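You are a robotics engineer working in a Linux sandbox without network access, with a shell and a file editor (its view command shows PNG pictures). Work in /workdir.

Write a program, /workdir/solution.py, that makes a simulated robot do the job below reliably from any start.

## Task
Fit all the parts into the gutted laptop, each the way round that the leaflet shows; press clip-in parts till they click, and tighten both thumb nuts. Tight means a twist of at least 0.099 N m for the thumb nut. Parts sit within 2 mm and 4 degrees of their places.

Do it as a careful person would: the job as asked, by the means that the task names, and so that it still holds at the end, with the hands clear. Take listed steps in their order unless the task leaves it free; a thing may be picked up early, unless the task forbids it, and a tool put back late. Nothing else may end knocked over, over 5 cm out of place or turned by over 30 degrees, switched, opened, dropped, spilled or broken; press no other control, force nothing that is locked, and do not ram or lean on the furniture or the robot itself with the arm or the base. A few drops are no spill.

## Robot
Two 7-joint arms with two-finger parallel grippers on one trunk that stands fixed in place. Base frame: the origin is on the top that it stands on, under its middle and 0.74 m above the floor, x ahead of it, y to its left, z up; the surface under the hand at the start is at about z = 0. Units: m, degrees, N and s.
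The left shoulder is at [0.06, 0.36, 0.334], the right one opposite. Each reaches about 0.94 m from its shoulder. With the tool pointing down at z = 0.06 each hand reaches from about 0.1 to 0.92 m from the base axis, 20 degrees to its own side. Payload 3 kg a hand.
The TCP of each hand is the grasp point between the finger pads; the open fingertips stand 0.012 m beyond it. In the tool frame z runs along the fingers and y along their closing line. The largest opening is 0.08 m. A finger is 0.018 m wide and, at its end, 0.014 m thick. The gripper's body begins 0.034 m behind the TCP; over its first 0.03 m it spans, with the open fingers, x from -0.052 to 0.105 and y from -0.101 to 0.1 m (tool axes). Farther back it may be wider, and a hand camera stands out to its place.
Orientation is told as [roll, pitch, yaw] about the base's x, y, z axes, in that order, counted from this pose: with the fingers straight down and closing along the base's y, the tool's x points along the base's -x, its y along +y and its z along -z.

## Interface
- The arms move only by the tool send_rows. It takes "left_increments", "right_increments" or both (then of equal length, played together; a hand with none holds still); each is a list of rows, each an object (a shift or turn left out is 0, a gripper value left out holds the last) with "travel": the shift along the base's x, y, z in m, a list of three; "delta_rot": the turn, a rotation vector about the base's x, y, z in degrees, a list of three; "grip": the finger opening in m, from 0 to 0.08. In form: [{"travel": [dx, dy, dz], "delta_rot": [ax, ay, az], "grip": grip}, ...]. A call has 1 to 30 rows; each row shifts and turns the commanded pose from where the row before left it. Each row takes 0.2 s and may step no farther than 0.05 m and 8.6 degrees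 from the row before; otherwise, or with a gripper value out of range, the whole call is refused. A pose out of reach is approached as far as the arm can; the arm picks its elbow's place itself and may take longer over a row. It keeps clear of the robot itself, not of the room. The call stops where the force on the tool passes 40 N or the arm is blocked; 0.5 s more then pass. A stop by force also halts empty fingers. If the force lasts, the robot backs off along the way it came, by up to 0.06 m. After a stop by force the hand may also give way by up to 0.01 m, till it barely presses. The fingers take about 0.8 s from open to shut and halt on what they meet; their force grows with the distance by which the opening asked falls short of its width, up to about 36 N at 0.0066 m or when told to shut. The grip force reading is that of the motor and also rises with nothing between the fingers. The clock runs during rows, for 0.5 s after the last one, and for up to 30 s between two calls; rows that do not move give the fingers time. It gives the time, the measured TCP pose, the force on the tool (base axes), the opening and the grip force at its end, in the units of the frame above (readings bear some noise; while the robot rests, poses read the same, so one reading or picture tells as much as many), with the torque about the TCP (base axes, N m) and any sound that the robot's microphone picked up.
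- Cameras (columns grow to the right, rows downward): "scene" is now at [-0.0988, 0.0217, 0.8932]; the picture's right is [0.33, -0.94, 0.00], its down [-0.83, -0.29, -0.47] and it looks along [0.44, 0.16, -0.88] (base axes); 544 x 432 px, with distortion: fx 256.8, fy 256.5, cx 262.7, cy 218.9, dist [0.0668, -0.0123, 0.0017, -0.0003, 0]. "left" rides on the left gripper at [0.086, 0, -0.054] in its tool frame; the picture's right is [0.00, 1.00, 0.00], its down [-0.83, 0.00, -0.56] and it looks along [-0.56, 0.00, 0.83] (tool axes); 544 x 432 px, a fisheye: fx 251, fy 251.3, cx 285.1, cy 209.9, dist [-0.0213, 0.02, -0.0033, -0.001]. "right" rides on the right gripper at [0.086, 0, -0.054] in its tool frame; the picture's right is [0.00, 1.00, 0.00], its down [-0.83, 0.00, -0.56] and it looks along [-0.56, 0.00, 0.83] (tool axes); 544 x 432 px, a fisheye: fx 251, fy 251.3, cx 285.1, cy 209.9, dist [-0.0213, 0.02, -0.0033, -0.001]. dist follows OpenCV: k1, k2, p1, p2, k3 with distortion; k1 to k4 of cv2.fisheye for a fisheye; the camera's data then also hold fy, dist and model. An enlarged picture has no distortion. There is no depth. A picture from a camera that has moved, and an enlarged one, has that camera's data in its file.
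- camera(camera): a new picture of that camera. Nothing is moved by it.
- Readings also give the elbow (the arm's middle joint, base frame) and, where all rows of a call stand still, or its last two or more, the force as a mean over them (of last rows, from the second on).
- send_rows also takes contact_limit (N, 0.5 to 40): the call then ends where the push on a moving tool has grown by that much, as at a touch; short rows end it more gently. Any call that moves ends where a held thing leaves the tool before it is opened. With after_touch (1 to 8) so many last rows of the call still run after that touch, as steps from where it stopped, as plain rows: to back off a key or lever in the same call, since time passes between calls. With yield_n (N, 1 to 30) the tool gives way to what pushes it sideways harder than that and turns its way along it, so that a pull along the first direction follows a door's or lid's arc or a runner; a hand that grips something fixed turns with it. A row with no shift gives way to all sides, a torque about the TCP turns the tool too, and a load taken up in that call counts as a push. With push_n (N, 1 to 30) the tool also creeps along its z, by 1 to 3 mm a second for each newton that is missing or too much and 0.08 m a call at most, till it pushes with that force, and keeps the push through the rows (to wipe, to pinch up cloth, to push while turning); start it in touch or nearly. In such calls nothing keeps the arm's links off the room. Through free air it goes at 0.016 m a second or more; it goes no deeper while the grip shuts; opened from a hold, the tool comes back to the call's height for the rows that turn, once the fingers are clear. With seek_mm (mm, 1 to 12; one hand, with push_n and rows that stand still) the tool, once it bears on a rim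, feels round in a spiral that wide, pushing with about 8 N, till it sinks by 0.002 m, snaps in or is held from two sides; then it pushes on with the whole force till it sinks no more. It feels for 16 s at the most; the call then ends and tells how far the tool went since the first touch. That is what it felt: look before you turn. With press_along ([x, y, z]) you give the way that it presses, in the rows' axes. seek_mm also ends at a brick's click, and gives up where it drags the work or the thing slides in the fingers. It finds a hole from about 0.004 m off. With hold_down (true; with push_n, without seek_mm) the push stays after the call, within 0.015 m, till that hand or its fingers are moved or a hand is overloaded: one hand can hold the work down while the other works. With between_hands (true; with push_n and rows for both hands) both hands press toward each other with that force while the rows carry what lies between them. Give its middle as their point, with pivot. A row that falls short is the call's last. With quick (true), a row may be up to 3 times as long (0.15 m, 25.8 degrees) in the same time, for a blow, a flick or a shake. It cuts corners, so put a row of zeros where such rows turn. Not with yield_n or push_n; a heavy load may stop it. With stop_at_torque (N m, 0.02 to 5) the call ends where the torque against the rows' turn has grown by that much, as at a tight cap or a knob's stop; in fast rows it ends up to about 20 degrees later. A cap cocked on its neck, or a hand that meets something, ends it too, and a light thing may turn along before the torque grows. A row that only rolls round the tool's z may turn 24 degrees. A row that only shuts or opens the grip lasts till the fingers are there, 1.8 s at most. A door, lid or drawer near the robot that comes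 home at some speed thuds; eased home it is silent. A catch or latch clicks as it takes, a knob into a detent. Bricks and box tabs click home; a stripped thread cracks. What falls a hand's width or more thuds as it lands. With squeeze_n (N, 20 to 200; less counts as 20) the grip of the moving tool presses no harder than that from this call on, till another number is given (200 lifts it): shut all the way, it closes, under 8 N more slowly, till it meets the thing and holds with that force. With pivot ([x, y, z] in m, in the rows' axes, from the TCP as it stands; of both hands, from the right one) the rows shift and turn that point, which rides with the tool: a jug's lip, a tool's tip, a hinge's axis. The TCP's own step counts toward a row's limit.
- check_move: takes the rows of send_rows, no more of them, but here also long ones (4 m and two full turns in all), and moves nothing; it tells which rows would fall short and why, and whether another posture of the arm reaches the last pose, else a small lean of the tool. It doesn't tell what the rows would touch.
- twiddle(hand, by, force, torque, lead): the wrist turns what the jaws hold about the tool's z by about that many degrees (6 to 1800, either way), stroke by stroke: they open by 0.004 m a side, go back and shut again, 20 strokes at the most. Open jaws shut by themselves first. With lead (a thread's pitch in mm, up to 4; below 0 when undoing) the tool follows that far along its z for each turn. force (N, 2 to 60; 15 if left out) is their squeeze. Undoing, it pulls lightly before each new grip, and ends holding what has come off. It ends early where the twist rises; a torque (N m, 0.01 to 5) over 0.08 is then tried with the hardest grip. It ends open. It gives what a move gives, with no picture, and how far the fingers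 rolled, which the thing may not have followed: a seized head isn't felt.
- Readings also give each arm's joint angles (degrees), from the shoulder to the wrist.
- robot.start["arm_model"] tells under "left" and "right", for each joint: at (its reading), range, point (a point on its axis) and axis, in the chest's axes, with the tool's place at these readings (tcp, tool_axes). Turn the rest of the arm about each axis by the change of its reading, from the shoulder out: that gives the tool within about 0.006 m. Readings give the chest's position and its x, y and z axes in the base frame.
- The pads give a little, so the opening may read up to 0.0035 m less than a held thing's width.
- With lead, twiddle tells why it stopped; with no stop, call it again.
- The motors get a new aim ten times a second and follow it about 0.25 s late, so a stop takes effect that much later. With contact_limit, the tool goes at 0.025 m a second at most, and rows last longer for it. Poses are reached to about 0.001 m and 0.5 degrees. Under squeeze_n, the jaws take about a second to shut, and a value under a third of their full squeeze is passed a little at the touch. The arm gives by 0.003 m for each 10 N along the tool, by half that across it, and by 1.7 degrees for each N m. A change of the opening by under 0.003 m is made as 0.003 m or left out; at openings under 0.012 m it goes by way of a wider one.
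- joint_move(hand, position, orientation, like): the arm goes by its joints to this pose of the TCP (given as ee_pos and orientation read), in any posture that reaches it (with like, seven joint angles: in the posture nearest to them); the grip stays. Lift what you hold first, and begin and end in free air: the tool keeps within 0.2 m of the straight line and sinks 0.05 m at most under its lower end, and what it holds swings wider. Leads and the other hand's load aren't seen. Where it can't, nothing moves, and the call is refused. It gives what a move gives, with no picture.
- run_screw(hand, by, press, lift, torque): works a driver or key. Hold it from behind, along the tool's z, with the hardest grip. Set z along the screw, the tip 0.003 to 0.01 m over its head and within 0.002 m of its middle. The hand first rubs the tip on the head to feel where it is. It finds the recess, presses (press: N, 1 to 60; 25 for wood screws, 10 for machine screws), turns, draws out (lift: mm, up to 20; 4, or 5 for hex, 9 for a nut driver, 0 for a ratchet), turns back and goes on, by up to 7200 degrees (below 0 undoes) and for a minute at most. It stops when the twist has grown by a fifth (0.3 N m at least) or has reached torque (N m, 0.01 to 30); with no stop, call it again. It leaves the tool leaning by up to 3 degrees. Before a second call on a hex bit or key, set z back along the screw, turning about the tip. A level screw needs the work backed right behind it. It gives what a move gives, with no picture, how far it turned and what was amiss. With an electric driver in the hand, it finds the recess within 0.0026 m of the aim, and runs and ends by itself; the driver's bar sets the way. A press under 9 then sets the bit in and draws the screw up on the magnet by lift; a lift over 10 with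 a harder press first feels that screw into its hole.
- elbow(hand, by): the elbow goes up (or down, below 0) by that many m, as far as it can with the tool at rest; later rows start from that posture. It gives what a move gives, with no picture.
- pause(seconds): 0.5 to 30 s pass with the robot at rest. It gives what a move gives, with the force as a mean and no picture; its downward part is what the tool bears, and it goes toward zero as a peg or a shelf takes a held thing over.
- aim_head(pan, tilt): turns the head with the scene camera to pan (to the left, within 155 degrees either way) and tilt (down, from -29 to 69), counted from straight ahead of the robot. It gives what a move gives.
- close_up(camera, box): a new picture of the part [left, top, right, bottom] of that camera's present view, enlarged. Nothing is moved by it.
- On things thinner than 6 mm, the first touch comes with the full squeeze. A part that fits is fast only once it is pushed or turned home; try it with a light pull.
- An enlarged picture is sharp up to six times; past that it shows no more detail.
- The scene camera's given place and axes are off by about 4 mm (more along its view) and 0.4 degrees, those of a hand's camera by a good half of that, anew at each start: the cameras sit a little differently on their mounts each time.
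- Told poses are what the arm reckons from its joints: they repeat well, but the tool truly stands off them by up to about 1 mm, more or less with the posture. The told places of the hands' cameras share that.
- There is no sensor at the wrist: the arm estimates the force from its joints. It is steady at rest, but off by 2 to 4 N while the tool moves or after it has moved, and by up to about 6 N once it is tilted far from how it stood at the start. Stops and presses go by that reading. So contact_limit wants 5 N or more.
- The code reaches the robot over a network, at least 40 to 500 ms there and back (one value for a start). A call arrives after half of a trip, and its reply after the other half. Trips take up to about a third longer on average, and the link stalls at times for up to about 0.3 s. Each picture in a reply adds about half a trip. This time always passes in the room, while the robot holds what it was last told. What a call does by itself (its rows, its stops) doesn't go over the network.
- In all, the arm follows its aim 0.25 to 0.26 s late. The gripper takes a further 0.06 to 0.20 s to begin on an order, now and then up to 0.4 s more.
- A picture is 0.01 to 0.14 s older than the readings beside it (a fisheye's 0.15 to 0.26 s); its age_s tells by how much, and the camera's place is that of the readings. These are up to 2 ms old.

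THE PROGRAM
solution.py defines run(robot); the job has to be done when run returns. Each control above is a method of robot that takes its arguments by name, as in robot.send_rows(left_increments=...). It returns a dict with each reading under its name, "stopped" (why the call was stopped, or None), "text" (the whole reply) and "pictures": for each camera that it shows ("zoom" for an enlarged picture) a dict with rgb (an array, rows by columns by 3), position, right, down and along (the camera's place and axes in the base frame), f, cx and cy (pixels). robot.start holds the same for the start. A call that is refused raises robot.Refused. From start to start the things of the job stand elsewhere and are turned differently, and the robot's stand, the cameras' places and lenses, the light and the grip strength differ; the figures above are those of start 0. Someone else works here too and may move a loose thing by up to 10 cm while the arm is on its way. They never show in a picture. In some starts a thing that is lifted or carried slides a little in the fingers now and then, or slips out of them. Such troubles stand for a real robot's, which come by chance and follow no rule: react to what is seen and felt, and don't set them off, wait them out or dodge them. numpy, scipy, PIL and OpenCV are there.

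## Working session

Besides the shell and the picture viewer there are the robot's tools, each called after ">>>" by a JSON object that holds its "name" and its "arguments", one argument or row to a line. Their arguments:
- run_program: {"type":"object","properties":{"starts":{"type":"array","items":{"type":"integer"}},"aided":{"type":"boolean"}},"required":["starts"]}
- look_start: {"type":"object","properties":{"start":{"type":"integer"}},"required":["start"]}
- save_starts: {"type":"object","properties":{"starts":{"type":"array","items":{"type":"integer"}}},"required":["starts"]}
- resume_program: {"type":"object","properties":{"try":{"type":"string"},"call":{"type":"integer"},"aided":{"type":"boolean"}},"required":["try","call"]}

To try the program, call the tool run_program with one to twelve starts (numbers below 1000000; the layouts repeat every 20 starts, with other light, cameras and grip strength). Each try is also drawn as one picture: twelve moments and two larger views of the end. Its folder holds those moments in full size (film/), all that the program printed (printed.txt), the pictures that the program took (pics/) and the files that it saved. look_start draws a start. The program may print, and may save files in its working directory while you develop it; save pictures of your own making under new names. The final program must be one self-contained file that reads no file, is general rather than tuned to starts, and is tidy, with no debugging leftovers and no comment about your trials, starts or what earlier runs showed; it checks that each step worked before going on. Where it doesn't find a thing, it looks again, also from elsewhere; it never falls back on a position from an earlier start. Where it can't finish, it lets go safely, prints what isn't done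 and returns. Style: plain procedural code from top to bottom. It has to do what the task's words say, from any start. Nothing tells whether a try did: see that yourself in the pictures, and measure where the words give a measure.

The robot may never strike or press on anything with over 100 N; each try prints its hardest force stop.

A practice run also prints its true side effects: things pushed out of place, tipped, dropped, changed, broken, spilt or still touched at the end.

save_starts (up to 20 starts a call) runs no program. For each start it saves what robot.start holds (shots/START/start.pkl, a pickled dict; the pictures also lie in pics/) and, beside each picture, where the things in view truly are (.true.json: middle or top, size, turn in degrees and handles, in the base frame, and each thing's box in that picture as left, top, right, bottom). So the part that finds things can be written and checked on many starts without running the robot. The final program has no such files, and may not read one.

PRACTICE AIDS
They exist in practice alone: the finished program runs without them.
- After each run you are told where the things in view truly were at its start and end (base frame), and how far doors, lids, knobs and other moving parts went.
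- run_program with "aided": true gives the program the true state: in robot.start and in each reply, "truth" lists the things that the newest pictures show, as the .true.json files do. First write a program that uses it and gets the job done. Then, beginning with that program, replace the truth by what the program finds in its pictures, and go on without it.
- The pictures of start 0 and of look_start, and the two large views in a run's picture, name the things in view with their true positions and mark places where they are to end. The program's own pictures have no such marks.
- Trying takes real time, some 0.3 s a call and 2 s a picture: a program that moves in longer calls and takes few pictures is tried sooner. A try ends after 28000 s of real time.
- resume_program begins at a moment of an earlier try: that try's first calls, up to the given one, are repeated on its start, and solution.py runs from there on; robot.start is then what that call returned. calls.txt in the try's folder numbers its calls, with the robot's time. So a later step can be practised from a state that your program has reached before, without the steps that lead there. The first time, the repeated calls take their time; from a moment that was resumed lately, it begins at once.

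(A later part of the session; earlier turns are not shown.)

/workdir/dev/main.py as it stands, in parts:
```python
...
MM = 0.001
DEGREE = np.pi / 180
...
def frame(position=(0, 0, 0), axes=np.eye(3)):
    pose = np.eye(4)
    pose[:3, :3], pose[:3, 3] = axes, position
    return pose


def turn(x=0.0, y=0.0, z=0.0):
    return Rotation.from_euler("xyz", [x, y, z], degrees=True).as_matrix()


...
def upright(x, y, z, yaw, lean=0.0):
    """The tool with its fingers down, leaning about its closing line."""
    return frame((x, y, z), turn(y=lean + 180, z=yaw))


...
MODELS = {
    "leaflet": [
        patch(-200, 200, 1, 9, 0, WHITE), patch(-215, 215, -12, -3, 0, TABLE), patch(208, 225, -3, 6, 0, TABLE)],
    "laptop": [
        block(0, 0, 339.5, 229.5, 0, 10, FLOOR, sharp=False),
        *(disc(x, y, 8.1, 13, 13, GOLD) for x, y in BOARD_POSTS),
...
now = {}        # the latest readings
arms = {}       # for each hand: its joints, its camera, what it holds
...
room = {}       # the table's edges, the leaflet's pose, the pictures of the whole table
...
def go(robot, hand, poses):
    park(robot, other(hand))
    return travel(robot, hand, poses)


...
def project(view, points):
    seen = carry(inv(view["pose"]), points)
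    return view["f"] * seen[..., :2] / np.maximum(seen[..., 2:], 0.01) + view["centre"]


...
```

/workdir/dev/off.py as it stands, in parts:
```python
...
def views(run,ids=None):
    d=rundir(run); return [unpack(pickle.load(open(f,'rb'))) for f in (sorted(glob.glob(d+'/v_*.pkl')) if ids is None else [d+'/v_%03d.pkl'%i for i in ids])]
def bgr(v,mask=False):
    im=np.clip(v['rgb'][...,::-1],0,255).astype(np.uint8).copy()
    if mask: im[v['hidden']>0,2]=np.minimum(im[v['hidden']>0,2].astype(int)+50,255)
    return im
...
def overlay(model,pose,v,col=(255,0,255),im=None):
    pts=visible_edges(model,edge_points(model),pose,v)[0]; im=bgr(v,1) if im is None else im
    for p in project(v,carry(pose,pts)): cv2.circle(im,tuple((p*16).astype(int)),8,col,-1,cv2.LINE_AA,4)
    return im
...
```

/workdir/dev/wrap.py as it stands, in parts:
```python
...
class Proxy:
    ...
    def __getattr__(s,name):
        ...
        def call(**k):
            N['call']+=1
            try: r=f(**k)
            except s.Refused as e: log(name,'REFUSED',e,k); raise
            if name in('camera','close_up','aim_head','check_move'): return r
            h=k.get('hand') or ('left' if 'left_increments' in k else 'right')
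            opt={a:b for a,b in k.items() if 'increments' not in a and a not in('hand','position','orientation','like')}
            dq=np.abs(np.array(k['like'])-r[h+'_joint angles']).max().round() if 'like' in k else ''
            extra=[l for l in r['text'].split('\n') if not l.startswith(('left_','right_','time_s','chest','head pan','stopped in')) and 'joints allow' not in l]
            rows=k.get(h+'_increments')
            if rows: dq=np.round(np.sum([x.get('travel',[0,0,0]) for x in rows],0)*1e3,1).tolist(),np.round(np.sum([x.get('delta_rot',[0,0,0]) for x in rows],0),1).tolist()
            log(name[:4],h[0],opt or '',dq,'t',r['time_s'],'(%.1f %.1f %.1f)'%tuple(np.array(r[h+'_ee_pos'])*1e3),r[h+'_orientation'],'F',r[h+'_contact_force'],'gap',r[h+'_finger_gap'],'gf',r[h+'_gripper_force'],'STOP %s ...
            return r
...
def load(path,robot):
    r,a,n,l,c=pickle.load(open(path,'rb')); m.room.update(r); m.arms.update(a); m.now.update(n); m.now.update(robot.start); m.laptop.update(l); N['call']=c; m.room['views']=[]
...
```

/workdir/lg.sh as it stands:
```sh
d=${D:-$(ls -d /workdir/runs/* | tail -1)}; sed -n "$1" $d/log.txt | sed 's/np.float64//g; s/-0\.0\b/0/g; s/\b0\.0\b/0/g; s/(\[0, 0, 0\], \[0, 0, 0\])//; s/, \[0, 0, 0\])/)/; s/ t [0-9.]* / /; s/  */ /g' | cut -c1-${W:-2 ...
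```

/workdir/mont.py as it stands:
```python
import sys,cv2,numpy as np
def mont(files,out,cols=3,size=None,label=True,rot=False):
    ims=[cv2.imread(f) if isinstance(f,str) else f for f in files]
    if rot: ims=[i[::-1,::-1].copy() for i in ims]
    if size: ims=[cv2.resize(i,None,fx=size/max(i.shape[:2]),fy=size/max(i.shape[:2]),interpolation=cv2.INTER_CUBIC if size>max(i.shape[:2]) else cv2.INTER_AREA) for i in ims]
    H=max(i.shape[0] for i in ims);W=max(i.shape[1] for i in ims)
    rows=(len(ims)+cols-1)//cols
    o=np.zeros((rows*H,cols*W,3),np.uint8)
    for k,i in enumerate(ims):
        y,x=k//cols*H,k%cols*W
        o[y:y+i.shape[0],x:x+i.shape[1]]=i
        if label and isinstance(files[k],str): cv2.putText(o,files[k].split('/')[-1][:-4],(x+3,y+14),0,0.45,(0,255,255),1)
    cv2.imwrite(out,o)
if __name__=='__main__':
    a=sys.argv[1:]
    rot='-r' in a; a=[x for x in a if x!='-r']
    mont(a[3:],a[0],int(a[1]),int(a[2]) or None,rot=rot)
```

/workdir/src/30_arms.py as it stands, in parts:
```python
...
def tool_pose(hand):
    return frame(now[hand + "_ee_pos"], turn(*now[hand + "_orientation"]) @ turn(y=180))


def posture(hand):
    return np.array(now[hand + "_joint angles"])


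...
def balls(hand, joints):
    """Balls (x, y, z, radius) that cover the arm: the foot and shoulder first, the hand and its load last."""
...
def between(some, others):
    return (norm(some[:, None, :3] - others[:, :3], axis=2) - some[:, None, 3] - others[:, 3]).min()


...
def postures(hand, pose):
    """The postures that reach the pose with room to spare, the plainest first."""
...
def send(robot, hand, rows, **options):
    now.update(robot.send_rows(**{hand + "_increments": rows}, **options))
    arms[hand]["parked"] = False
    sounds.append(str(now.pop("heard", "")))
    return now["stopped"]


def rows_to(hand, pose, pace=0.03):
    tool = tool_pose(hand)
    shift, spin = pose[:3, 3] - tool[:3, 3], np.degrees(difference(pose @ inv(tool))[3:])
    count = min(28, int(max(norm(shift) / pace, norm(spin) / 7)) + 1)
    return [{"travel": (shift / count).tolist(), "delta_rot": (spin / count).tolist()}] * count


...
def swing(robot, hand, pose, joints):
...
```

```bash
cd /workdir; W=200 sh lg.sh '/CHECKPOINT done2/,/CHECKPOINT done3/p' | grep -v "picture"; W=400 sh lg.sh '/^ 30[1-5]/p;/^ 6[56][0-9]/p' | grep -v picture
```

```text
 307 72 CHECKPOINT done2 call 307
 308 73 join r 1.0 (474.0 128.9 99.7) [-0.1, 0.2, 34.2] F [-1.9, -0.3, -0.4] gap 0.06 gf 0.1 
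 309 73 join r 4.0 (361.5 -164.0 99.8) [-0.1, -0.1, 33.2] F [-0.9, -1.3, 0.4] gap 0.06 gf 0.1 
 310 74 join r 1.0 (172.6 -670.1 400.4) [0.1, 0, -70.0] F [-0.3, -0.6, -0.7] gap 0.06 gf 0 
 311 75 join l 0 (504.8 374.5 300.0) [0.2, -0.1, 2.0] F [1.3, 2.0, -0.7] gap 0.0596 gf 0 
 312 75 join l 3.0 (277.3 -125.7 200.2) [0.3, 0, -65.8] F [2.3, 2.0, -1.3] gap 0.0596 gf 0.1 
 313 76 fit settle v 24 (266.04 -89.45 15.23 | -1.09 -0.66 -92.86) d (0.01 -0.04 0.09 | -1.05 -0.63 -0.16) ±(0.29 0.22 1.56 | 2.33 2.23 0.61) share 0.86
 313 76 fit settle v 24 (266.17 -89.61 14.13 | -0.00 -0.00 -92.77) d (-0.05 0.02 0.03 | -0.00 -0.00 0.10) ±(0.11 0.12 0.34 | 0.15 0.15 0.54) share 0.86
 313 76 <locate 3.9s ('wifi card', '(266.17 -89.61 14.13 | -0.00 -0.00 -92.77)')
 313 76 <plans 0.0s [((0), 'left', -93, '(-0.00 -0.00 11.70 | 180.00 0.00 -90.00)'), ((0), 'left', -93, '(0.00 0.00 11.70 | 180.00 0.00 90.00)')]
 314 77 join l 1.0 (326.0 -92.7 80.2) [0.1, 0, -2.7] F [0.8, 0.7, -1.2] gap 0.0596 gf 0 
 315 77 send l (326.0 -92.8 79.9) [0.1, 0, -2.8] F [0.7, 0.5, -1.3] gap 0.0544 gf 0 
 316 77 fit settle v 25 (266.01 -89.84 14.33 | -0.16 0.09 -92.90) d (0.24 -0.15 0.20 | -0.15 0.09 -0.13) ±(0.05 0.10 0.34 | 0.80 1.13 0.20) share 0.86
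 316 77 fit settle v 25 (266.04 -89.85 14.21 | 0.00 0.00 -92.91) d (0.00 -0.02 0.11 | 0.00 0.00 -0.01) ±(0.03 0.05 0.21 | 0.15 0.15 0.19) share 0.87
 317 78 send l ([-60.0, 3.0, -24.0], [-0.1, 0, -0.1]) (266.0 -89.2 56.3) [0.1, 0, -2.8] F [0.7, 0.9, -0.1] gap 0.0544 gf 0.1 
 318 78 send l ([0, -0.5, -7.0]) (266.0 -89.8 49.1) [0.1, 0, -2.8] F [1.4, 0.4, 1.1] gap 0.0544 gf 0.1 
 319 79 send l ([0, 0, -7.0]) (266.2 -90.1 42.1) [0.1, 0, -2.8] F [0.6, 2.0, -0.8] gap 0.0544 gf 0 
 320 79 fit pick v 26 (266.40 -89.93 14.48 | -0.06 0.01 -92.91) d (0.06 0.37 0.27 | -0.06 0.01 0.01) ±(0.03 0.16 0.15 | 0.13 0.15 0.15) share 0.94
 321 79 send l (266.2 -90.1 42.2) [0.1, 0, -2.8] F [0.7, 2.1, -0.8] gap 0.0344 gf 0 
 322 80 send l ([0.2, 0.1, -4.0]) (266.4 -90.2 38.3) [0.1, 0, -2.8] F [1.4, 1.8, 0.2] gap 0.0344 gf 0.1 
 323 80 send l ([0, 0.2, -4.0]) (266.6 -90.6 34.0) [0.1, 0, -2.8] F [0.1, 1.2, 0.7] gap 0.0344 gf 0.2 
 324 81 send l ([-0.1, 0.5, -4.0]) (266.3 -90.2 30.1) [0.1, 0, -2.8] F [0.7, -0.3, 0.9] gap 0.0344 gf 0 
 325 81 send l ([0, 0.2, -3.9]) (266.2 -89.9 25.7) [0.1, 0, -2.8] F [0.6, 0.4, 1.1] gap 0.0344 gf 0.2 
 326 81 send l (266.2 -89.8 25.7) [0.1, 0, -2.8] F [0.5, 0.4, 1.0] gap 0.0208 gf 36.3 
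 327 82 fit pick v 27 (267.44 -89.23 14.64 | 0.07 0.38 -96.44) d (-0.75 1.00 0.17 | 0.13 0.38 -3.53) ±(0.08 0.26 0.19 | 0.23 0.37 0.39) share 0.70
 328 82 send l ([0, 0, 12.0]) (266.1 -89.4 37.9) [0.1, 0, -2.8] F [3.4, 1.1, -2.0] gap 0.0208 gf 36.0 
 329 83 send l ([0, 0, 32.1]) (265.6 -89.2 69.5) [0.1, 0, -2.8] F [0.5, 1.1, -0.6] gap 0.0208 gf 35.5 
 329 83 <pick 6.7s (-1.19 0.55 -0.64 | -0.28 -0.08 3.64)
 329 83 CHECKPOINT picked3 call 329
 330 84 join l 1.0 (409.6 191.8 69.9) [-0.1, 0.3, 8.3] F [1.1, -1.3, -1.1] gap 0.0208 gf 35.8 
 331 84 fit check_load v 28 (410.69 192.59 58.88 | -0.05 0.30 -85.45) d (-0.04 0.04 0.05 | 0.16 0.14 -0.11) ±(0.08 0.10 0.08 | 0.18 0.27 0.25) share 0.65
 331 84 fit check_load v 28 (409.68 192.27 59.74 | -0.27 4.39 -81.85) d (0.19 -1.00 0.90 | -0.06 4.22 3.51) ±(0.09 0.58 0.43 | 0.35 0.48 0.34) share 0.85
 332 85 fit check_laptop v 29 (338.41 308.62 0.43 | -0.12 0.21 -85.57) d (-0.35 -0.61 0.29 | 0.08 0.02 -0.27) ±(0.10 0.14 0.22 | 0.11 0.11 0.09) share 0.82
 333 85 send l ([-0.2, 1.2, -12.0], [-4.1, -0.6, -3.7]) (409.7 193.6 57.6) [-4.2, -0.1, 4.5] F [0.8, 1.6, -0.5] gap 0.0208 gf 35.8 
 334 86 send l ([-0.2, -0.5, -4.0]) (409.8 192.7 54.1) [-4.2, -0.1, 4.5] F [-0.5, -0.5, -1.2] gap 0.0208 gf 35.6 
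 335 87 send l ([-0.3, 0.2, -4.0]) (408.9 192.6 49.9) [-4.2, -0.1, 4.5] F [1.3, 2.0, 0] gap 0.0208 gf 36.8 
 336 87 fit check_load v 30 (409.12 192.00 39.70 | 0.01 0.36 -85.59) d (0.35 -0.04 -0.03 | -0.13 0.07 0.04) ±(0.05 0.10 0.07 | 0.15 0.25 0.22) share 0.87
 336 87 fit check_load v 30 (409.94 192.00 39.51 | 2.17 0.38 -85.40) d (0.40 0.78 -0.22 | 2.02 0.09 0.22) ±(0.07 0.62 0.49 | 0.38 0.54 0.37) share 0.74
 337 88 fit check_laptop v 31 (338.73 308.40 0.51 | -0.10 0.23 -85.59) d (0.24 0.31 0.08 | 0.01 0.02 -0.01) ±(0.09 0.13 0.21 | 0.10 0.09 0.08) share 0.80
 338 88 send l ([0.6, 0.4, -4.0]) (409.8 193.1 45.9) [-4.2, -0.1, 4.5] F [0.4, 3.0, -0.5] gap 0.0208 gf 36.2 
 339 89 send l ([0, 0, -4.0]) (409.8 193.1 41.3) [-4.2, 0, 4.5] F [0.6, 2.8, -0.9] gap 0.0208 gf 36.1 
 340 89 send l ([0, 0, -2.3]) (409.8 193.0 39.3) [-4.2, -0.1, 4.5] F [0.5, 1.7, 0.6] gap 0.0208 gf 35.6 
 341 90 send l ([0, 0, -0.5]) (409.8 193.0 39.4) [-4.2, -0.1, 4.5] F [0.5, 1.7, 0.5] gap 0.0208 gf 36.0 
 342 90 send l ([0, 0, -0.5]) (409.9 192.9 38.3) [-4.2, -0.1, 4.5] F [0.7, 2.4, 0.8] gap 0.0208 gf 36.3 
 343 91 fit check_load v 32 (410.01 192.51 28.04 | 0.04 0.34 -85.58) d (-0.22 -0.09 -0.06 | 0.03 -0.02 0.01) ±(0.05 0.10 0.07 | 0.15 0.24 0.21) share 0.86
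 343 91 fit check_load v 32 (409.93 192.54 28.10 | 0.01 0.38 -85.56) d (-0.26 -0.17 -0.00 | 0.00 0.01 0.03) ±(0.08 0.57 0.42 | 0.33 0.45 0.33) share 0.87
 344 91 fit check_laptop v 33 (338.61 308.50 0.53 | -0.10 0.27 -85.63) d (-0.11 -0.11 0.02 | 0.01 0.04 -0.04) ±(0.08 0.13 0.19 | 0.08 0.08 0.07) share 0.79
 345 92 send l ([-0.2, 0, -1.5]) (410.0 193.0 37.3) [-4.2, -0.1, 4.5] F [0.3, 2.1, 0.7] gap 0.0208 gf 36.3 
 346 92 send l ([-0.3, 0, -1.5]) (409.0 193.0 35.2) [-4.2, -0.1, 4.5] F [0.3, 1.5, -0.6] gap 0.0208 gf 35.6 
 347 93 send l ([0.5, 0, -1.5]) (408.8 193.0 34.0) [-4.2, -0.1, 4.5] F [0.6, 1.0, -1.5] gap 0.0208 gf 35.9 
 348 93 send l ([0.6, 0, -1.5]) (409.9 193.1 32.6) [-4.1, -0.1, 4.5] F [-0.2, 0.6, 0.4] gap 0.0208 gf 36.0 
 349 94 send l ([-0.2, -0.2, -0.6]) (410.0 193.1 32.6) [-4.1, -0.1, 4.5] F [0, 0.2, 0.5] gap 0.0208 gf 35.7 
 350 95 send l ([-0.3, -0.2, -0.6]) (410.0 193.1 32.5) [-4.1, -0.1, 4.5] F [-0.2, 0.4, 1.5] gap 0.0208 gf 35.7 
 351 95 send l ([-0.3, -0.2, -0.5]) (409.9 193.1 32.3) [-4.1, -0.2, 4.5] F [1.5, 0.7, 3.2] gap 0.0208 gf 36.1 
 352 96 send l ([-0.2, -0.2, -0.5]) (409.7 192.8 32.2) [-4.0, -0.2, 4.5] F [1.0, 3.2, 4.0] gap 0.0208 gf 35.8 
 353 97 send l ([0, 0, -1.5]) (409.7 192.8 31.8) [-3.9, -0.2, 4.5] F [-0.5, 0.6, 9.1] gap 0.0208 gf 35.7 
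 354 97 send l ([0, 0, -1.5]) (409.7 192.8 31.6) [-3.8, -0.3, 4.5] F [-0.9, 0.6, 11.8] gap 0.0208 gf 35.5 
 355 98 send l ([0, 0, -1.5]) (409.7 192.8 31.4) [-3.7, -0.3, 4.5] F [-1.6, 0.9, 14.6] gap 0.0208 gf 35.4 
 355 98 <set_in 15.3s 0.003387875224037197
 355 98 CHECKPOINT in3 call 355
 356 99 send l (409.8 192.6 32.5) [-3.7, -0.3, 4.5] F [0.5, 1.2, -1.4] gap 0.0248 gf 0 
 357 100 send l ([0, 0, 18.0]) (408.8 192.0 43.1) [-4.1, 0.3, 4.5] F [1.7, 2.1, -1.1] gap 0.0248 gf 0.1 
 358 100 send l ([1.0, 0.6, 7.4], [0.4, -0.6, 0]) (410.0 192.8 50.7) [-4.1, -0.2, 4.5] F [2.7, 1.3, -0.2] gap 0.0248 gf 0.1 
 359 101 send l ([-0.4, 0.6, -0.8]) (409.8 193.8 49.5) [-4.1, -0.2, 4.5] F [2.6, 0.8, 0.2] gap 0.0248 gf 0.1 
 360 101 send l (409.8 193.7 49.5) [-3.6, -0.3, 4.5] F [2.1, 1.0, 0] gap 0 gf 28.0 
 361 102 send l ([-0.2, -0.3, -6.0], [-0.4, 0, 0]) (409.5 194.0 43.9) [-4.1, -0.2, 4.5] F [0.1, 1.5, 0.8] gap 0 gf 27.9 
 362 102 send l ([0, -0.5, -4.0]) (409.7 193.2 39.2) [-4.1, -0.2, 4.5] F [0.3, 2.2, 0.9] gap 0 gf 27.9 
 363 103 send l ([0, 0, -2.5]) (409.6 193.3 37.1) [-4.1, -0.2, 4.5] F [0.3, 1.9, 0.6] gap 0 gf 27.3 
 364 103 send l ([0, 0, -2.5]) (409.7 193.3 35.7) [-4.1, -0.2, 4.5] F [0.5, 2.1, 1.9] gap 0 gf 28.3 
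 365 104 send l ([0, 0, -2.5]) (409.7 193.2 34.5) [-4.1, -0.2, 4.5] F [-0.7, 2.4, 5.8] gap 0 gf 28.4 heard: snap
 366 105 send l ([-0.1, 0, -1.6]) (409.7 193.2 34.3) [-4.1, -0.3, 4.5] F [-2.5, 2.8, 12.2] gap 0 gf 28.3 
 367 105 send l ([-0.2, 0, -1.6]) (409.7 193.1 34.3) [-4.1, -0.3, 4.5] F [-3.3, 3.0, 15.0] gap 0 gf 28.3 
 368 106 send l ([-0.3, 0.1, -1.6]) (409.8 193.1 34.2) [-4.1, -0.4, 4.5] F [-2.3, 3.8, 19.9] gap 0 gf 27.9 
 369 107 send l ([-0.2, 0.1, -1.6]) (409.8 193.1 34.2) [-4.1, -0.4, 4.5] F [-3.0, 4.0, 22.8] gap 0 gf 27.7 
 370 108 send l ([-0.2, 0.1, -1.6]) (409.9 193.1 34.1) [-4.1, -0.4, 4.5] F [-4.7, 4.5, 28.6] gap 0 gf 28.2 
 371 108 send l ([-0.4, 0.2, -1.0]) (410.0 193.1 34.1) [-4.1, -0.4, 4.5] F [-5.6, 4.8, 31.5] gap 0 gf 27.4 
 372 109 send l ([-0.4, 0.2, -0.5]) (410.0 193.1 34.1) [-4.1, -0.5, 4.5] F [-3.0, 4.9, 30.6] gap 0 gf 28.1 
 373 110 send l ([-0.2, 0.2, -0.5]) (410.0 193.1 34.1) [-4.2, -0.6, 4.5] F [-3.2, 1.8, 30.5] gap 0 gf 28.4 
 374 111 send l ([-0.2, 0, -0.5]) (410.1 193.1 34.0) [-4.2, -0.6, 4.5] F [-3.9, 2.2, 33.1] gap 0 gf 28.0 
 375 111 send l ([0, 0, 12.7]) (408.0 194.2 34.9) [-4.1, -0.3, 4.5] F [3.0, 0.9, 2.2] gap 0 gf 27.8 
 376 112 send l ([1.6, -0.8, 29.0], [0, 0.1, 0]) (409.2 193.5 63.6) [-4.1, -0.2, 4.5] F [0.6, 0.9, -1.7] gap 0 gf 27.9 
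 376 112 <press 11.3s 7.710234924483694e-05
 377 112 send l ([0, 0, 6.4]) (409.2 193.5 69.8) [-4.1, -0.2, 4.5] F [-0.8, 1.2, -1.9] gap 0 gf 27.5 
 378 112 join l 2.0 (468.8 197.1 99.4) [-0.1, 0, 4.5] F [-0.1, 2.0, -1.4] gap 0 gf 27.6 
 379 113 send l (468.5 197.1 99.8) [-0.2, -0.1, 4.5] F [0.6, 1.7, -1.3] gap 0.0596 gf 0 
 380 113 fit check_laptop v 34 (337.89 309.13 0.63 | -0.14 0.23 -85.63) d (-0.68 -0.67 0.10 | -0.04 -0.04 -0.00) ±(0.09 0.10 0.20 | 0.12 0.11 0.07) share 0.83
 381 114 fit inspect v 35 (408.79 193.27 18.16 | 0.11 0.20 -85.99) d (-0.15 -0.18 0.26 | 0.25 -0.02 -0.36) ±(0.04 0.07 0.30 | 0.65 0.81 0.19) share 0.92
 381 114 <inspect 2.2s ('(-0.15 -0.18 0.26 | 0.25 -0.02 -0.36)', (0.9210918260351667))
 381 114 CHECKPOINT done3 call 381
 301 70 send r ([-0.5, -0.9, 30.7], [-0.2, 0.1, 0]) (330.7 330.2 62.3) [0.8, 0.1, 94.6] F [-0.6, -0.1, -1.0] gap 0 gf 27.9 
 301 70 <press 7.8s -0.0008731348549162674
 302 70 send r ([0, 0, 7.7]) (330.7 330.0 69.5) [0.8, 0.1, 94.6] F [-1.9, -0.5, -2.7] gap 0 gf 27.4 
 303 70 joint_move REFUSED it found no way there; nothing moved {'hand': 'right', 'position': [0.35610357863936254, 0.3845340411287444, 0.1], 'orientation': [6.3611093629270335e-15, -1.2722218725854067e-14, 64.59860364656427], 'like': [68.32549727543064, 69.6061975838131, -0.0093576803672399, 41.26927889492488, 0.007850029140487066, 69.11884514351445, 3.7201666239686233]}
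 304 71 join r 1.0 (379.7 364.2 99.7) [0, 0.3, 34.5] F [-0.3, 1.6, 0.9] gap 0 gf 27.9 
 305 71 send r (379.6 364.3 99.8) [0.1, 0.3, 34.6] F [-0.2, 1.7, 0.9] gap 0.06 gf 0.1 
 650 257 send l ([-0.7, 0, -6.9]) (436.7 -190.9 32.0) [-0.3, -0.1, 53.7] F [1.5, 1.4, 0.1] gap 0.05 gf 0.1 
 651 257 fit pick v 86 (430.59 -199.24 1.04 | -0.01 -0.08 53.69) d (0.11 -0.50 0.50 | -0.01 -0.04 0.01) ±(0.13 0.05 0.15 | 0.15 0.13 0.11) share 0.77
 652 257 send l (436.7 -190.8 31.9) [-0.3, -0.1, 53.7] F [1.5, 1.4, 0.1] gap 0.03 gf 0 
 653 258 send l ([0, 0, -4.0]) (436.6 -190.7 27.4) [-0.3, -0.1, 53.7] F [1.3, 1.5, 0.8] gap 0.03 gf 0.1 
 654 258 send l ([0.2, 0, -4.0]) (436.6 -190.6 24.1) [-0.3, -0.1, 53.7] F [1.9, 1.3, 1.3] gap 0.03 gf 0.1 
 655 258 send l ([0.2, -0.2, -4.0]) (436.8 -190.6 20.3) [-0.3, -0.1, 53.7] F [1.6, 0.6, 1.1] gap 0.03 gf 0 
 656 259 send l ([0, -0.2, -4.0]) (436.5 -190.5 16.3) [-0.3, -0.1, 53.7] F [1.6, 0.7, 0.9] gap 0.03 gf 0 
 657 259 send l (436.5 -190.5 16.3) [-0.3, -0.1, 53.7] F [1.8, 0.6, 0.9] gap 0.0168 gf 36.4 
 658 260 fit pick v 87 (429.63 -198.71 1.20 | -0.08 -0.23 53.15) d (-0.14 1.08 0.16 | -0.06 -0.15 -0.54) ±(0.16 0.08 0.15 | 0.35 0.18 0.23) share 0.82
 659 260 send l ([0, 0, 12.0]) (436.8 -190.7 28.1) [-0.3, -0.1, 53.7] F [1.6, 0.8, -2.8] gap 0.0168 gf 36.1 
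 660 261 send l ([0, 0, 41.9]) (436.4 -190.7 69.5) [-0.3, -0.1, 53.7] F [1.2, 1.8, -1.0] gap 0.0168 gf 35.8 
 660 261 <pick 8.2s (0.25 0.59 -0.15 | -0.22 -0.13 0.55)
 660 261 CHECKPOINT picked8 call 660
 661 262 join l 3.0 (263.4 63.3 70.2) [0.1, 0, 52.5] F [2.2, -0.4, -1.1] gap 0.0168 gf 35.4 
 662 262 joint_move REFUSED it found no way there; nothing moved {'hand': 'left', 'position': [0.32113385951965046, 0.4332038676434007, 0.07], 'orientation': [-0.5640169189566008, 0.4625462763100523, -84.84121583766174], 'like': [16.783854158755002, 18.2652831239015, -41.02170880539942, 149.5651336119502, -145.52019115051064, -20.176160794101552, 39.49781161771918]}
 662 262 <set_in TROUBLE the left hand has no clear way to its aim
```

```bash
cd /workdir/dev; cat > t_b.py <<'E'
from off import *
r,a,n,l,c=pickle.load(open('/workdir/runs/025_start0/ck_done3.pkl','rb'))
print(a['left']['range'].tolist())
V=views('025_start0',[26,27,28,30])
def P(x,y,z,r,p,w): return frame(np.array([x,y,z])*MM,turn(r,p,w))
poses=[P(266.40,-89.93,14.48,-0.06,0.01,-92.91),P(267.44,-89.23,14.64,0.07,0.38,-96.44),P(409.68,192.27,59.74,-0.27,4.39,-81.85),P(409.12,192.00,39.70,0.01,0.36,-85.59)]
ims=[]
for v,p in zip(V,poses):
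    c=project(v,p[:3,3]).astype(int); im=overlay(MODELS['wifi card'],p,v,im=bgr(v)); 
    ims.append(cv2.resize(im[max(0,c[1]-130):c[1]+110,max(0,c[0]-150):c[0]+150],(600,480),interpolation=cv2.INTER_CUBIC))
cv2.imwrite('/tmp/a.png',np.vstack([np.hstack(ims[:2]),np.hstack(ims[2:])]))
E
python t_b.py
```

```text
[[-164.0, 164.0], [-99.0, 99.0], [-164.0, 164.0], [6.0, 174.0], [-164.0, 164.0], [-33.0, 179.0], [-209.0, 119.0]]
```

View /tmp/a.png

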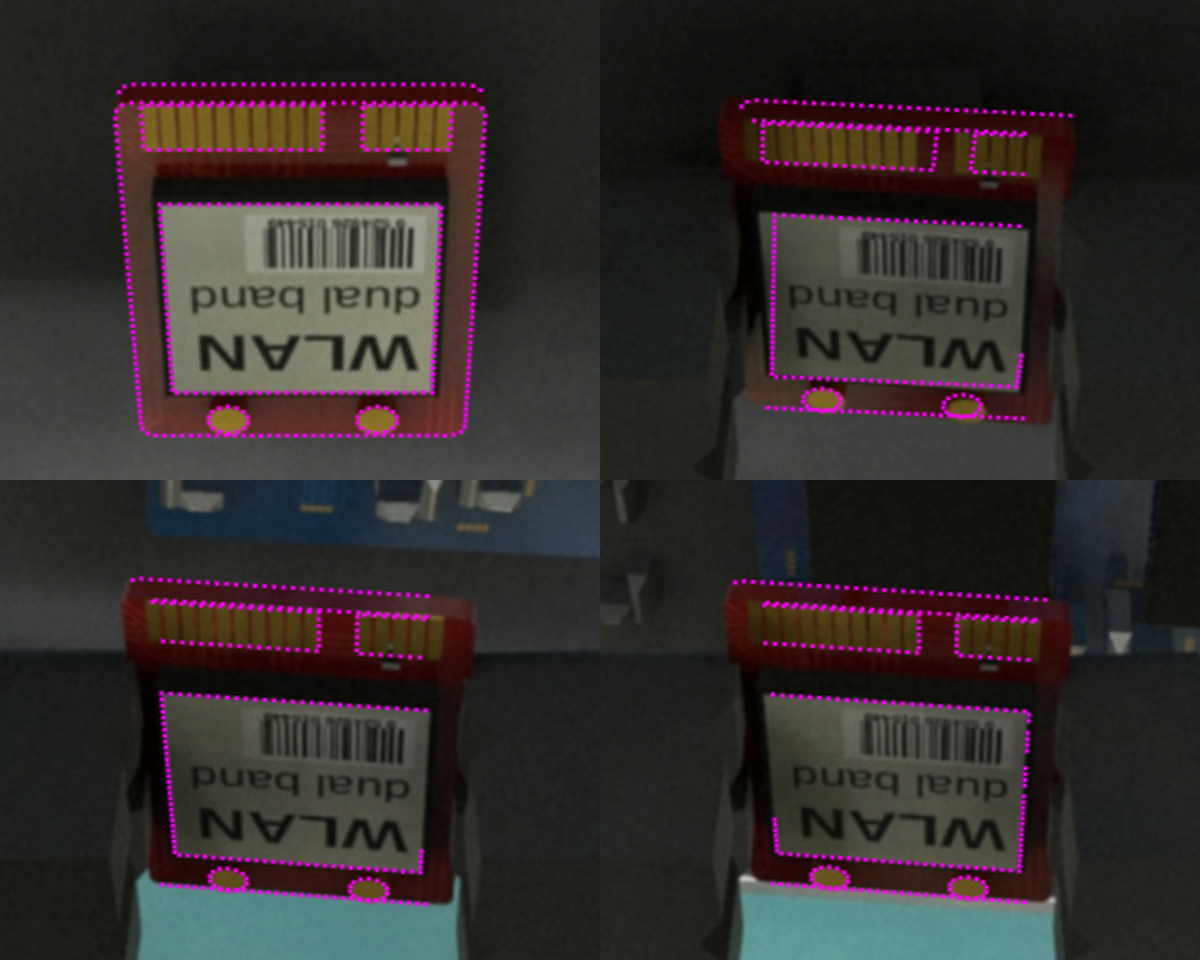

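```bash
cd /workdir; cat > solution.py <<'E'
import sys; sys.path.insert(0,'/workdir/dev')
from wrap import *
def run(robot):
    robot=Proxy(robot); load('/workdir/runs/023_start0/ck_done0.pkl',robot)
    h='left'; MM=m.MM
    base=m.arms[h]['points'][0]
    for yaw in (-85,95,5,-175):
        b=15*m.DEGREE
        P=lambda r,z=0.07: m.upright(base[0]+r*np.cos(b),base[1]+r*np.sin(b),z,yaw)
        try: m.go(robot,h,[P(0.34)])
        except m.Trouble as e: print(yaw,e); continue
        print('yaw',yaw,m.posture(h))
        for r in (0.30,0.27,0.24,0.21,0.18,0.15):
            rows=m.rows_to(h,P(r),0.015)
            t=robot.check_move(left_increments=rows)['text']
            m.send(robot,h,rows+[{}]*2)
            q=m.posture(h); own=m.balls(h,q)
            print(' r',r,'err %.1f'%(1e3*m.norm(m.tool_pose(h)[:3,3]-P(r)[:3,3])),m.now[h+'_orientation'],q,'clear %.3f'%(m.between(own[11:],own[:5])-0.012),'|',t[:150].replace('\n',' '),m.now['stopped'])
            if m.norm(m.tool_pose(h)[:3,3]-P(r)[:3,3])>0.004: break
        m.send(robot,h,m.rows_to(h,P(0.34),0.015)+[{}]*2)
        print(' back',m.posture(h))
E
```

```text
(no output)
```

>>> {"name": "resume_program", "arguments": {
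  "try": "023_start0",
  "call": 169
}}

```text
start 0: the program ran to its end; ended at 382 s after 39 calls; force stops 0; side effects: none; picture: runs/026_start0/film.png
truly, at the start (base frame, m): gutted laptop middle [0.338, 0.308, 0.009], turned -85.0 degrees; main board middle [0.189, 0.72, 0.018], turned 116.0 degrees; heat sink middle [0.376, 0.605, 0.009], turned -77.0 degrees; cooling fan middle [0.371, 0.789, 0.005], turned -166.0 degrees; port board middle [0.431, -0.2, 0.005], turned 54.0 degrees; laptop speaker middle [0.427, -0.115, 0.005], turned -104.0 degrees; laptop speaker middle [0.459, -0.012, 0.005], turned -17.0 degrees; processor middle [0.27, -0.03, 0.015], turned -93.0 degrees; ram module middle [0.267, 0.044, 0.016], turned -93.0 degrees; ram module middle [0.329, 0.041, 0.016], turned -93.0 degrees; solid state stick middle [0.327, -0.057, 0.016], turned -93.0 degrees; wifi card middle [0.267, -0.09, 0.016], turned -93.0 degrees; coin cell middle [0.319, -0.129, 0.016], turned -93.0 degrees; thumb nut middle [0.195, -0.165, 0.005], turned 28.0 degrees; charging jack middle [0.451, 0.104, 0.006], turned 8.0 degrees; hinge cover middle [0.127, 0.151, 0.005], turned -150.0 degrees
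truly, at the end (base frame, m): gutted laptop middle [0.338, 0.308, 0.009], turned -85.0 degrees; main board middle [0.374, 0.279, 0.022], turned -85.0 degrees; heat sink middle [0.376, 0.605, 0.009], turned -77.0 degrees; port board middle [0.431, -0.2, 0.005], turned 54.0 degrees; laptop speaker middle [0.427, -0.115, 0.005], turned -104.0 degrees; laptop speaker middle [0.459, -0.012, 0.005], turned -17.0 degrees; processor middle [0.27, -0.03, 0.015], turned -93.0 degrees; ram module middle [0.267, 0.044, 0.016], turned -93.0 degrees; ram module middle [0.329, 0.041, 0.016], turned -93.0 degrees; solid state stick middle [0.327, -0.057, 0.016], turned -93.0 degrees; wifi card middle [0.267, -0.09, 0.016], turned -93.0 degrees; coin cell middle [0.319, -0.129, 0.016], turned -93.0 degrees; thumb nut middle [0.195, -0.165, 0.005], turned 28.0 degrees; charging jack middle [0.451, 0.104, 0.006], turned 8.0 degrees; hinge cover middle [0.127, 0.151, 0.005], turned -150.0 degrees; hinge cover middle [0.505, 0.058, 0.005], turned -15.0 degrees
yaw -85 [ -10.8    4.7   -3.4  165.9    3.6    9.3 -102.9]
 r 0.3 err 0.1 [-0.3, 0.4, -84.6] [ -9.8   0.7  -5.7 172.6  -3.    6.9 -97.2] clear 0.069 | every row is in reach None
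 r 0.27 err 0.7 [0.3, -0.3, -85.1] [  89.1   16.9  -82.9  171.4   71.1   18.  -148.6] clear -0.022 | every row is in reach None
 r 0.24 err 4.3 [-0.2, 0.2, -84.8] [ 101.4   42.1  -83.8  173.8   88.8   41.7 -153.8] clear -0.037 | left hand would fall short: row 2 (row 2: joint 4 at its end (1 is at the shoulder); short by 0.004 m and 0.0 degrees; another posture of the arm reac None
 back [  80.9   46.   -76.6  158.3   81.7   45.  -153.9]
yaw 95 [-14.1   4.6  -0.9 165.9   0.3   9.4  79.9]
 r 0.3 err 1.0 [-0.1, 0.0, 95.0] [-13.8   0.6  -1.1 172.9   0.    6.5  80.1] clear 0.069 | every row is in reach None
 r 0.27 err 0.4 [0.1, 0.2, 95.0] [ 89.4  18.9 -82.8 171.1  71.7  20.   31.5] clear -0.021 | every row is in reach None
 r 0.24 err 6.0 [0.2, -0.3, 95.1] [ 99.7  33.6 -84.7 173.6  85.2  33.4  26.8] clear -0.036 | left hand would fall short: row 3 (row 3: joint 4 at its end (1 is at the shoulder); short by 0.005 m and 0.0 degrees; another posture of the arm reac None
 back [ 78.3  38.6 -75.2 158.7  77.4  38.   28.1]
yaw 5 [-12.6   4.6  -2.3 165.8   0.    9.7  -9.7]
 r 0.3 err 0.9 [-0.2, 0.0, 4.8] [-12.5   0.9  -2.1 172.8   1.9   6.3 -11.6] clear 0.067 | every row is in reach None
 r 0.27 err 0.9 [0.0, -0.2, 5.2] [ 90.3  19.5 -83.1 171.2  72.9  20.3 -58.9] clear -0.022 | every row is in reach None
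 r 0.24 err 4.6 [0.0, 0.1, 4.8] [100.2  36.  -84.8 173.8  86.5  35.9 -64.3] clear -0.038 | left hand would fall short: row 2 (row 2: joint 4 at its end (1 is at the shoulder); short by 0.005 m and 0.0 degrees; another posture of the arm reac None
 back [ 79.2  40.8 -75.8 158.4  78.8  40.2 -62.3]
yaw -175 [ -13.7    4.6   -1.2  165.8    0.6    9.7 -190.6]
 r 0.3 err 0.7 [0.0, 0.0, -174.7] [ -13.7    0.5   -1.2  172.9    0.     6.6 -189.6] clear 0.069 | every row is in reach None
 r 0.27 err 24.3 [0.0, 0.0, -174.7] [ -13.7    0.3   -1.3  173.7   -0.1    5.9 -189.6] clear 0.064 | left hand would fall short: row 1, 2 (row 1: joint 4 at its end (1 is at the shoulder); short by 0.009 m and 0.0 degrees; another posture of the arm r None
 back [ -13.9    4.4   -0.9  166.1    0.4    9.5 -190.4]
```

```bash
cd /workdir; cat > solution.py <<'E'
import sys; sys.path.insert(0,'/workdir/dev')
from wrap import *
def run(robot):
    robot=Proxy(robot); load('/workdir/runs/023_start0/ck_done0.pkl',robot)
    h='left'; MM=m.MM
    base=m.arms[h]['points'][0]
    for yaw in (-85,95):
        b=15*m.DEGREE
        P=lambda r,z=0.07: m.upright(base[0]+r*np.cos(b),base[1]+r*np.sin(b),z,yaw)
        for r in (0.27,0.24,0.2,0.17):
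            m.go(robot,h,[P(0.36,0.12)])
            if r==0.2: print(robot.check_move(left_increments=m.rows_to(h,P(r),0.05))['text'])
            for q in list(m.postures(h,P(r,0.1))):
                ok=m.swing(robot,h,P(r,0.1),q)
                print(yaw,r,q.round(),'->',m.posture(h) if ok else 'refused',m.now[h+'_orientation'] if ok else '')
                if ok:
                    m.send(robot,h,m.rows_to(h,P(r,0.06),0.01)+[{}]); print('   down',m.posture(h),'err %.1f'%(1e3*m.norm(m.tool_pose(h)[:3,3]-P(r,0.06)[:3,3])))
                    m.send(robot,h,m.rows_to(h,P(r,0.1),0.01)+[{}]); print('   up',m.posture(h))
                    m.go(robot,h,[P(0.36,0.12)])
E
```

```text
(no output)
```

>>> {"name": "resume_program", "arguments": {
  "try": "023_start0",
  "call": 169
}}

```text
start 0: the program crashed; ended at 347 s after 13 calls; force stops 0; side effects: none; picture: runs/027_start0/film.png
truly, at the start (base frame, m): gutted laptop middle [0.338, 0.308, 0.009], turned -85.0 degrees; main board middle [0.189, 0.72, 0.018], turned 116.0 degrees; heat sink middle [0.376, 0.605, 0.009], turned -77.0 degrees; cooling fan middle [0.371, 0.789, 0.005], turned -166.0 degrees; port board middle [0.431, -0.2, 0.005], turned 54.0 degrees; laptop speaker middle [0.427, -0.115, 0.005], turned -104.0 degrees; laptop speaker middle [0.459, -0.012, 0.005], turned -17.0 degrees; processor middle [0.27, -0.03, 0.015], turned -93.0 degrees; ram module middle [0.267, 0.044, 0.016], turned -93.0 degrees; ram module middle [0.329, 0.041, 0.016], turned -93.0 degrees; solid state stick middle [0.327, -0.057, 0.016], turned -93.0 degrees; wifi card middle [0.267, -0.09, 0.016], turned -93.0 degrees; coin cell middle [0.319, -0.129, 0.016], turned -93.0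 degrees; thumb nut middle [0.195, -0.165, 0.005], turned 28.0 degrees; charging jack middle [0.451, 0.104, 0.006], turned 8.0 degrees; hinge cover middle [0.127, 0.151, 0.005], turned -150.0 degrees
truly, at the end (base frame, m): gutted laptop middle [0.338, 0.308, 0.009], turned -85.0 degrees; main board middle [0.374, 0.279, 0.022], turned -85.0 degrees; heat sink middle [0.376, 0.605, 0.009], turned -77.0 degrees; port board middle [0.431, -0.2, 0.005], turned 54.0 degrees; laptop speaker middle [0.427, -0.115, 0.005], turned -104.0 degrees; laptop speaker middle [0.459, -0.012, 0.005], turned -17.0 degrees; processor middle [0.27, -0.03, 0.015], turned -93.0 degrees; ram module middle [0.267, 0.044, 0.016], turned -93.0 degrees; ram module middle [0.329, 0.041, 0.016], turned -93.0 degrees; solid state stick middle [0.327, -0.057, 0.016], turned -93.0 degrees; wifi card middle [0.267, -0.09, 0.016], turned -93.0 degrees; coin cell middle [0.319, -0.129, 0.016], turned -93.0 degrees; thumb nut middle [0.195, -0.165, 0.005], turned 28.0 degrees; charging jack middle [0.451, 0.104, 0.006], turned 8.0 degrees; hinge cover middle [0.127, 0.151, 0.005], turned -150.0 degrees; hinge cover middle [0.505, 0.058, 0.005], turned -15.0 degrees
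-85 0.27 [  35.   16.  -60.  151. -146.  -25.   40.] -> [  36.1   16.4  -61.1  151.  -144.   -25.2   37.5] [0.0, -0.2, -85.2]
   down [  20.3   20.5  -46.9  152.5 -131.3  -19.6   23.5] err 0.7
   up [  37.2   17.   -62.1  151.  -143.5  -25.5   37.6]
-85 0.24 [  44.   13.  -68.  156. -147.  -22.   40.] -> [  44.2   12.9  -69.6  156.4 -146.4  -22.5   38.4] [0.1, -0.1, -85.2]
   down [  20.6   16.6  -49.2  158.6 -129.4  -16.1   18.2] err 0.4
   up [  44.5   13.4  -69.8  156.4 -145.6  -22.6   37.8]
left hand would fall short: row 3, 4 (row 3: joint 4 at its end (1 is at the shoulder); short by 0.012 m and 0.0 degrees; another posture of the arm reaches the last pose)
Traceback (most recent call last):
  File "solution.py", line 14, in run
    ok=m.swing(robot,h,P(r,0.1),q)
  File "/workdir/dev/main.py", line 492, in swing
    raise Trouble(f"the {hand} arm was stopped: {now['stopped']}")
main.Trouble: the left arm was stopped: stopped (left hand): the arm was blocked (arm near the robot's body); the commanded pose is now the measured one
```

```bash
cd /workdir; W=330 sh lg.sh '$p'; cat runs/027_start0/calls.txt | tail -3; cd dev; cat > t_c.py <<'E'
from off import *
r,a,n,l,c=pickle.load(open('/workdir/runs/023_start0/ck_done0.pkl','rb')); room.update(r); arms.update(a); now.update(n)
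h='left'; base=arms[h]['points'][0]; b=15*DEGREE
for yaw in(-85,95,5,-175):
  for r in (0.27,0.24,0.2,0.17):
    for z in (0.1,0.03):
        p=upright(base[0]+r*np.cos(b),base[1]+r*np.sin(b),z,yaw)
        print(yaw,r,z,[q.round().astype(int).tolist() for q in postures(h,p)])
E
python t_c.py
```

```text
 182 6 join l 53.0 (377.6 397.5 92.6) [13.4, 3.0, -84.1] F [-0.5, 0.9, -1.7] gap 0.0596 gf 0 STOP stopped (left hand): the arm was blocked (arm near the robot's body); the commanded pose is now the measured one stops so far: 1 / stopped (left hand): the arm was blocked (arm near the robot's body); the commanded pose is now the m
180 343.7 s joint_move
181 343.9 s check_move
182 347.1 s joint_move
-85 0.27 0.1 [[35, 16, -60, 151, -146, -25, 40]]
-85 0.27 0.03 [[-6, 22, -18, 148, -147, -12, 40]]
-85 0.24 0.1 [[44, 13, -68, 156, -147, -22, 40]]
-85 0.24 0.03 [[61, 21, -49, 168, 98, 16, -170], [-91, 21, 49, 168, -98, 16, -30], [-11, 19, -14, 154, -149, -9, 40]]
-85 0.2 0.1 [[64, 10, -90, 163, -149, -19, 40]]
-85 0.2 0.03 [[-19, 16, -7, 160, -151, -4, 40]]
-85 0.17 0.1 []
-85 0.17 0.03 []
95 0.27 0.1 [[-65, 16, 60, 151, 146, -25, -60], [35, 16, -60, 151, -146, -25, -140]]
95 0.27 0.03 [[-24, 22, 18, 148, 147, -12, -60], [-6, 22, -18, 148, -147, -12, -140]]
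95 0.24 0.1 [[-74, 13, 68, 156, 147, -22, -60], [44, 13, -68, 156, -147, -22, -140]]
95 0.24 0.03 [[61, 21, -49, 168, 98, 16, 10], [-19, 19, 14, 154, 149, -9, -60], [-11, 19, -14, 154, -149, -9, -140]]
95 0.2 0.1 [[-94, 10, 90, 163, 149, -19, -60], [64, 10, -90, 163, -150, -19, -140]]
95 0.2 0.03 [[-11, 16, 7, 160, 151, -4, -60], [-19, 16, -7, 160, -151, -4, -140]]
95 0.17 0.1 []
95 0.17 0.03 []
5 0.27 0.1 [[-65, 16, 60, 151, 146, -25, -150]]
5 0.27 0.03 [[-24, 22, 18, 148, 147, -12, -150]]
5 0.24 0.1 [[-74, 13, 68, 156, 147, -22, -150]]
5 0.24 0.03 [[61, 21, -49, 168, 98, 16, -80], [-91, 21, 49, 168, -98, 16, 60], [-19, 19, 14, 154, 149, -9, -150]]
5 0.2 0.1 [[-94, 10, 90, 163, 149, -19, -150]]
5 0.2 0.03 [[-11, 16, 7, 160, 151, -4, -150]]
5 0.17 0.1 []
5 0.17 0.03 []
-175 0.27 0.1 [[-65, 16, 60, 151, 146, -25, 30], [35, 16, -60, 151, -146, -25, -50]]
-175 0.27 0.03 [[-24, 22, 18, 148, 147, -12, 30], [-6, 22, -18, 148, -147, -12, -50]]
-175 0.24 0.1 [[-74, 13, 68, 156, 147, -22, 30], [44, 13, -69, 156, -147, -22, -50]]
-175 0.24 0.03 [[61, 21, -49, 168, 98, 16, 100], [-91, 21, 50, 168, -98, 16, -120], [-19, 19, 14, 154, 149, -9, 30], [-11, 19, -14, 154, -149, -9, -50]]
-175 0.2 0.1 [[-94, 10, 90, 163, 149, -19, 30], [64, 10, -90, 163, -150, -19, -50]]
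-175 0.2 0.03 [[-11, 16, 7, 160, 151, -4, 30], [-19, 16, -7, 160, -151, -4, -50]]
-175 0.17 0.1 []
-175 0.17 0.03 [[-3, 14, 1, 165, 153, -1, 30], [-27, 14, -1, 165, -153, -1, -50]]
```

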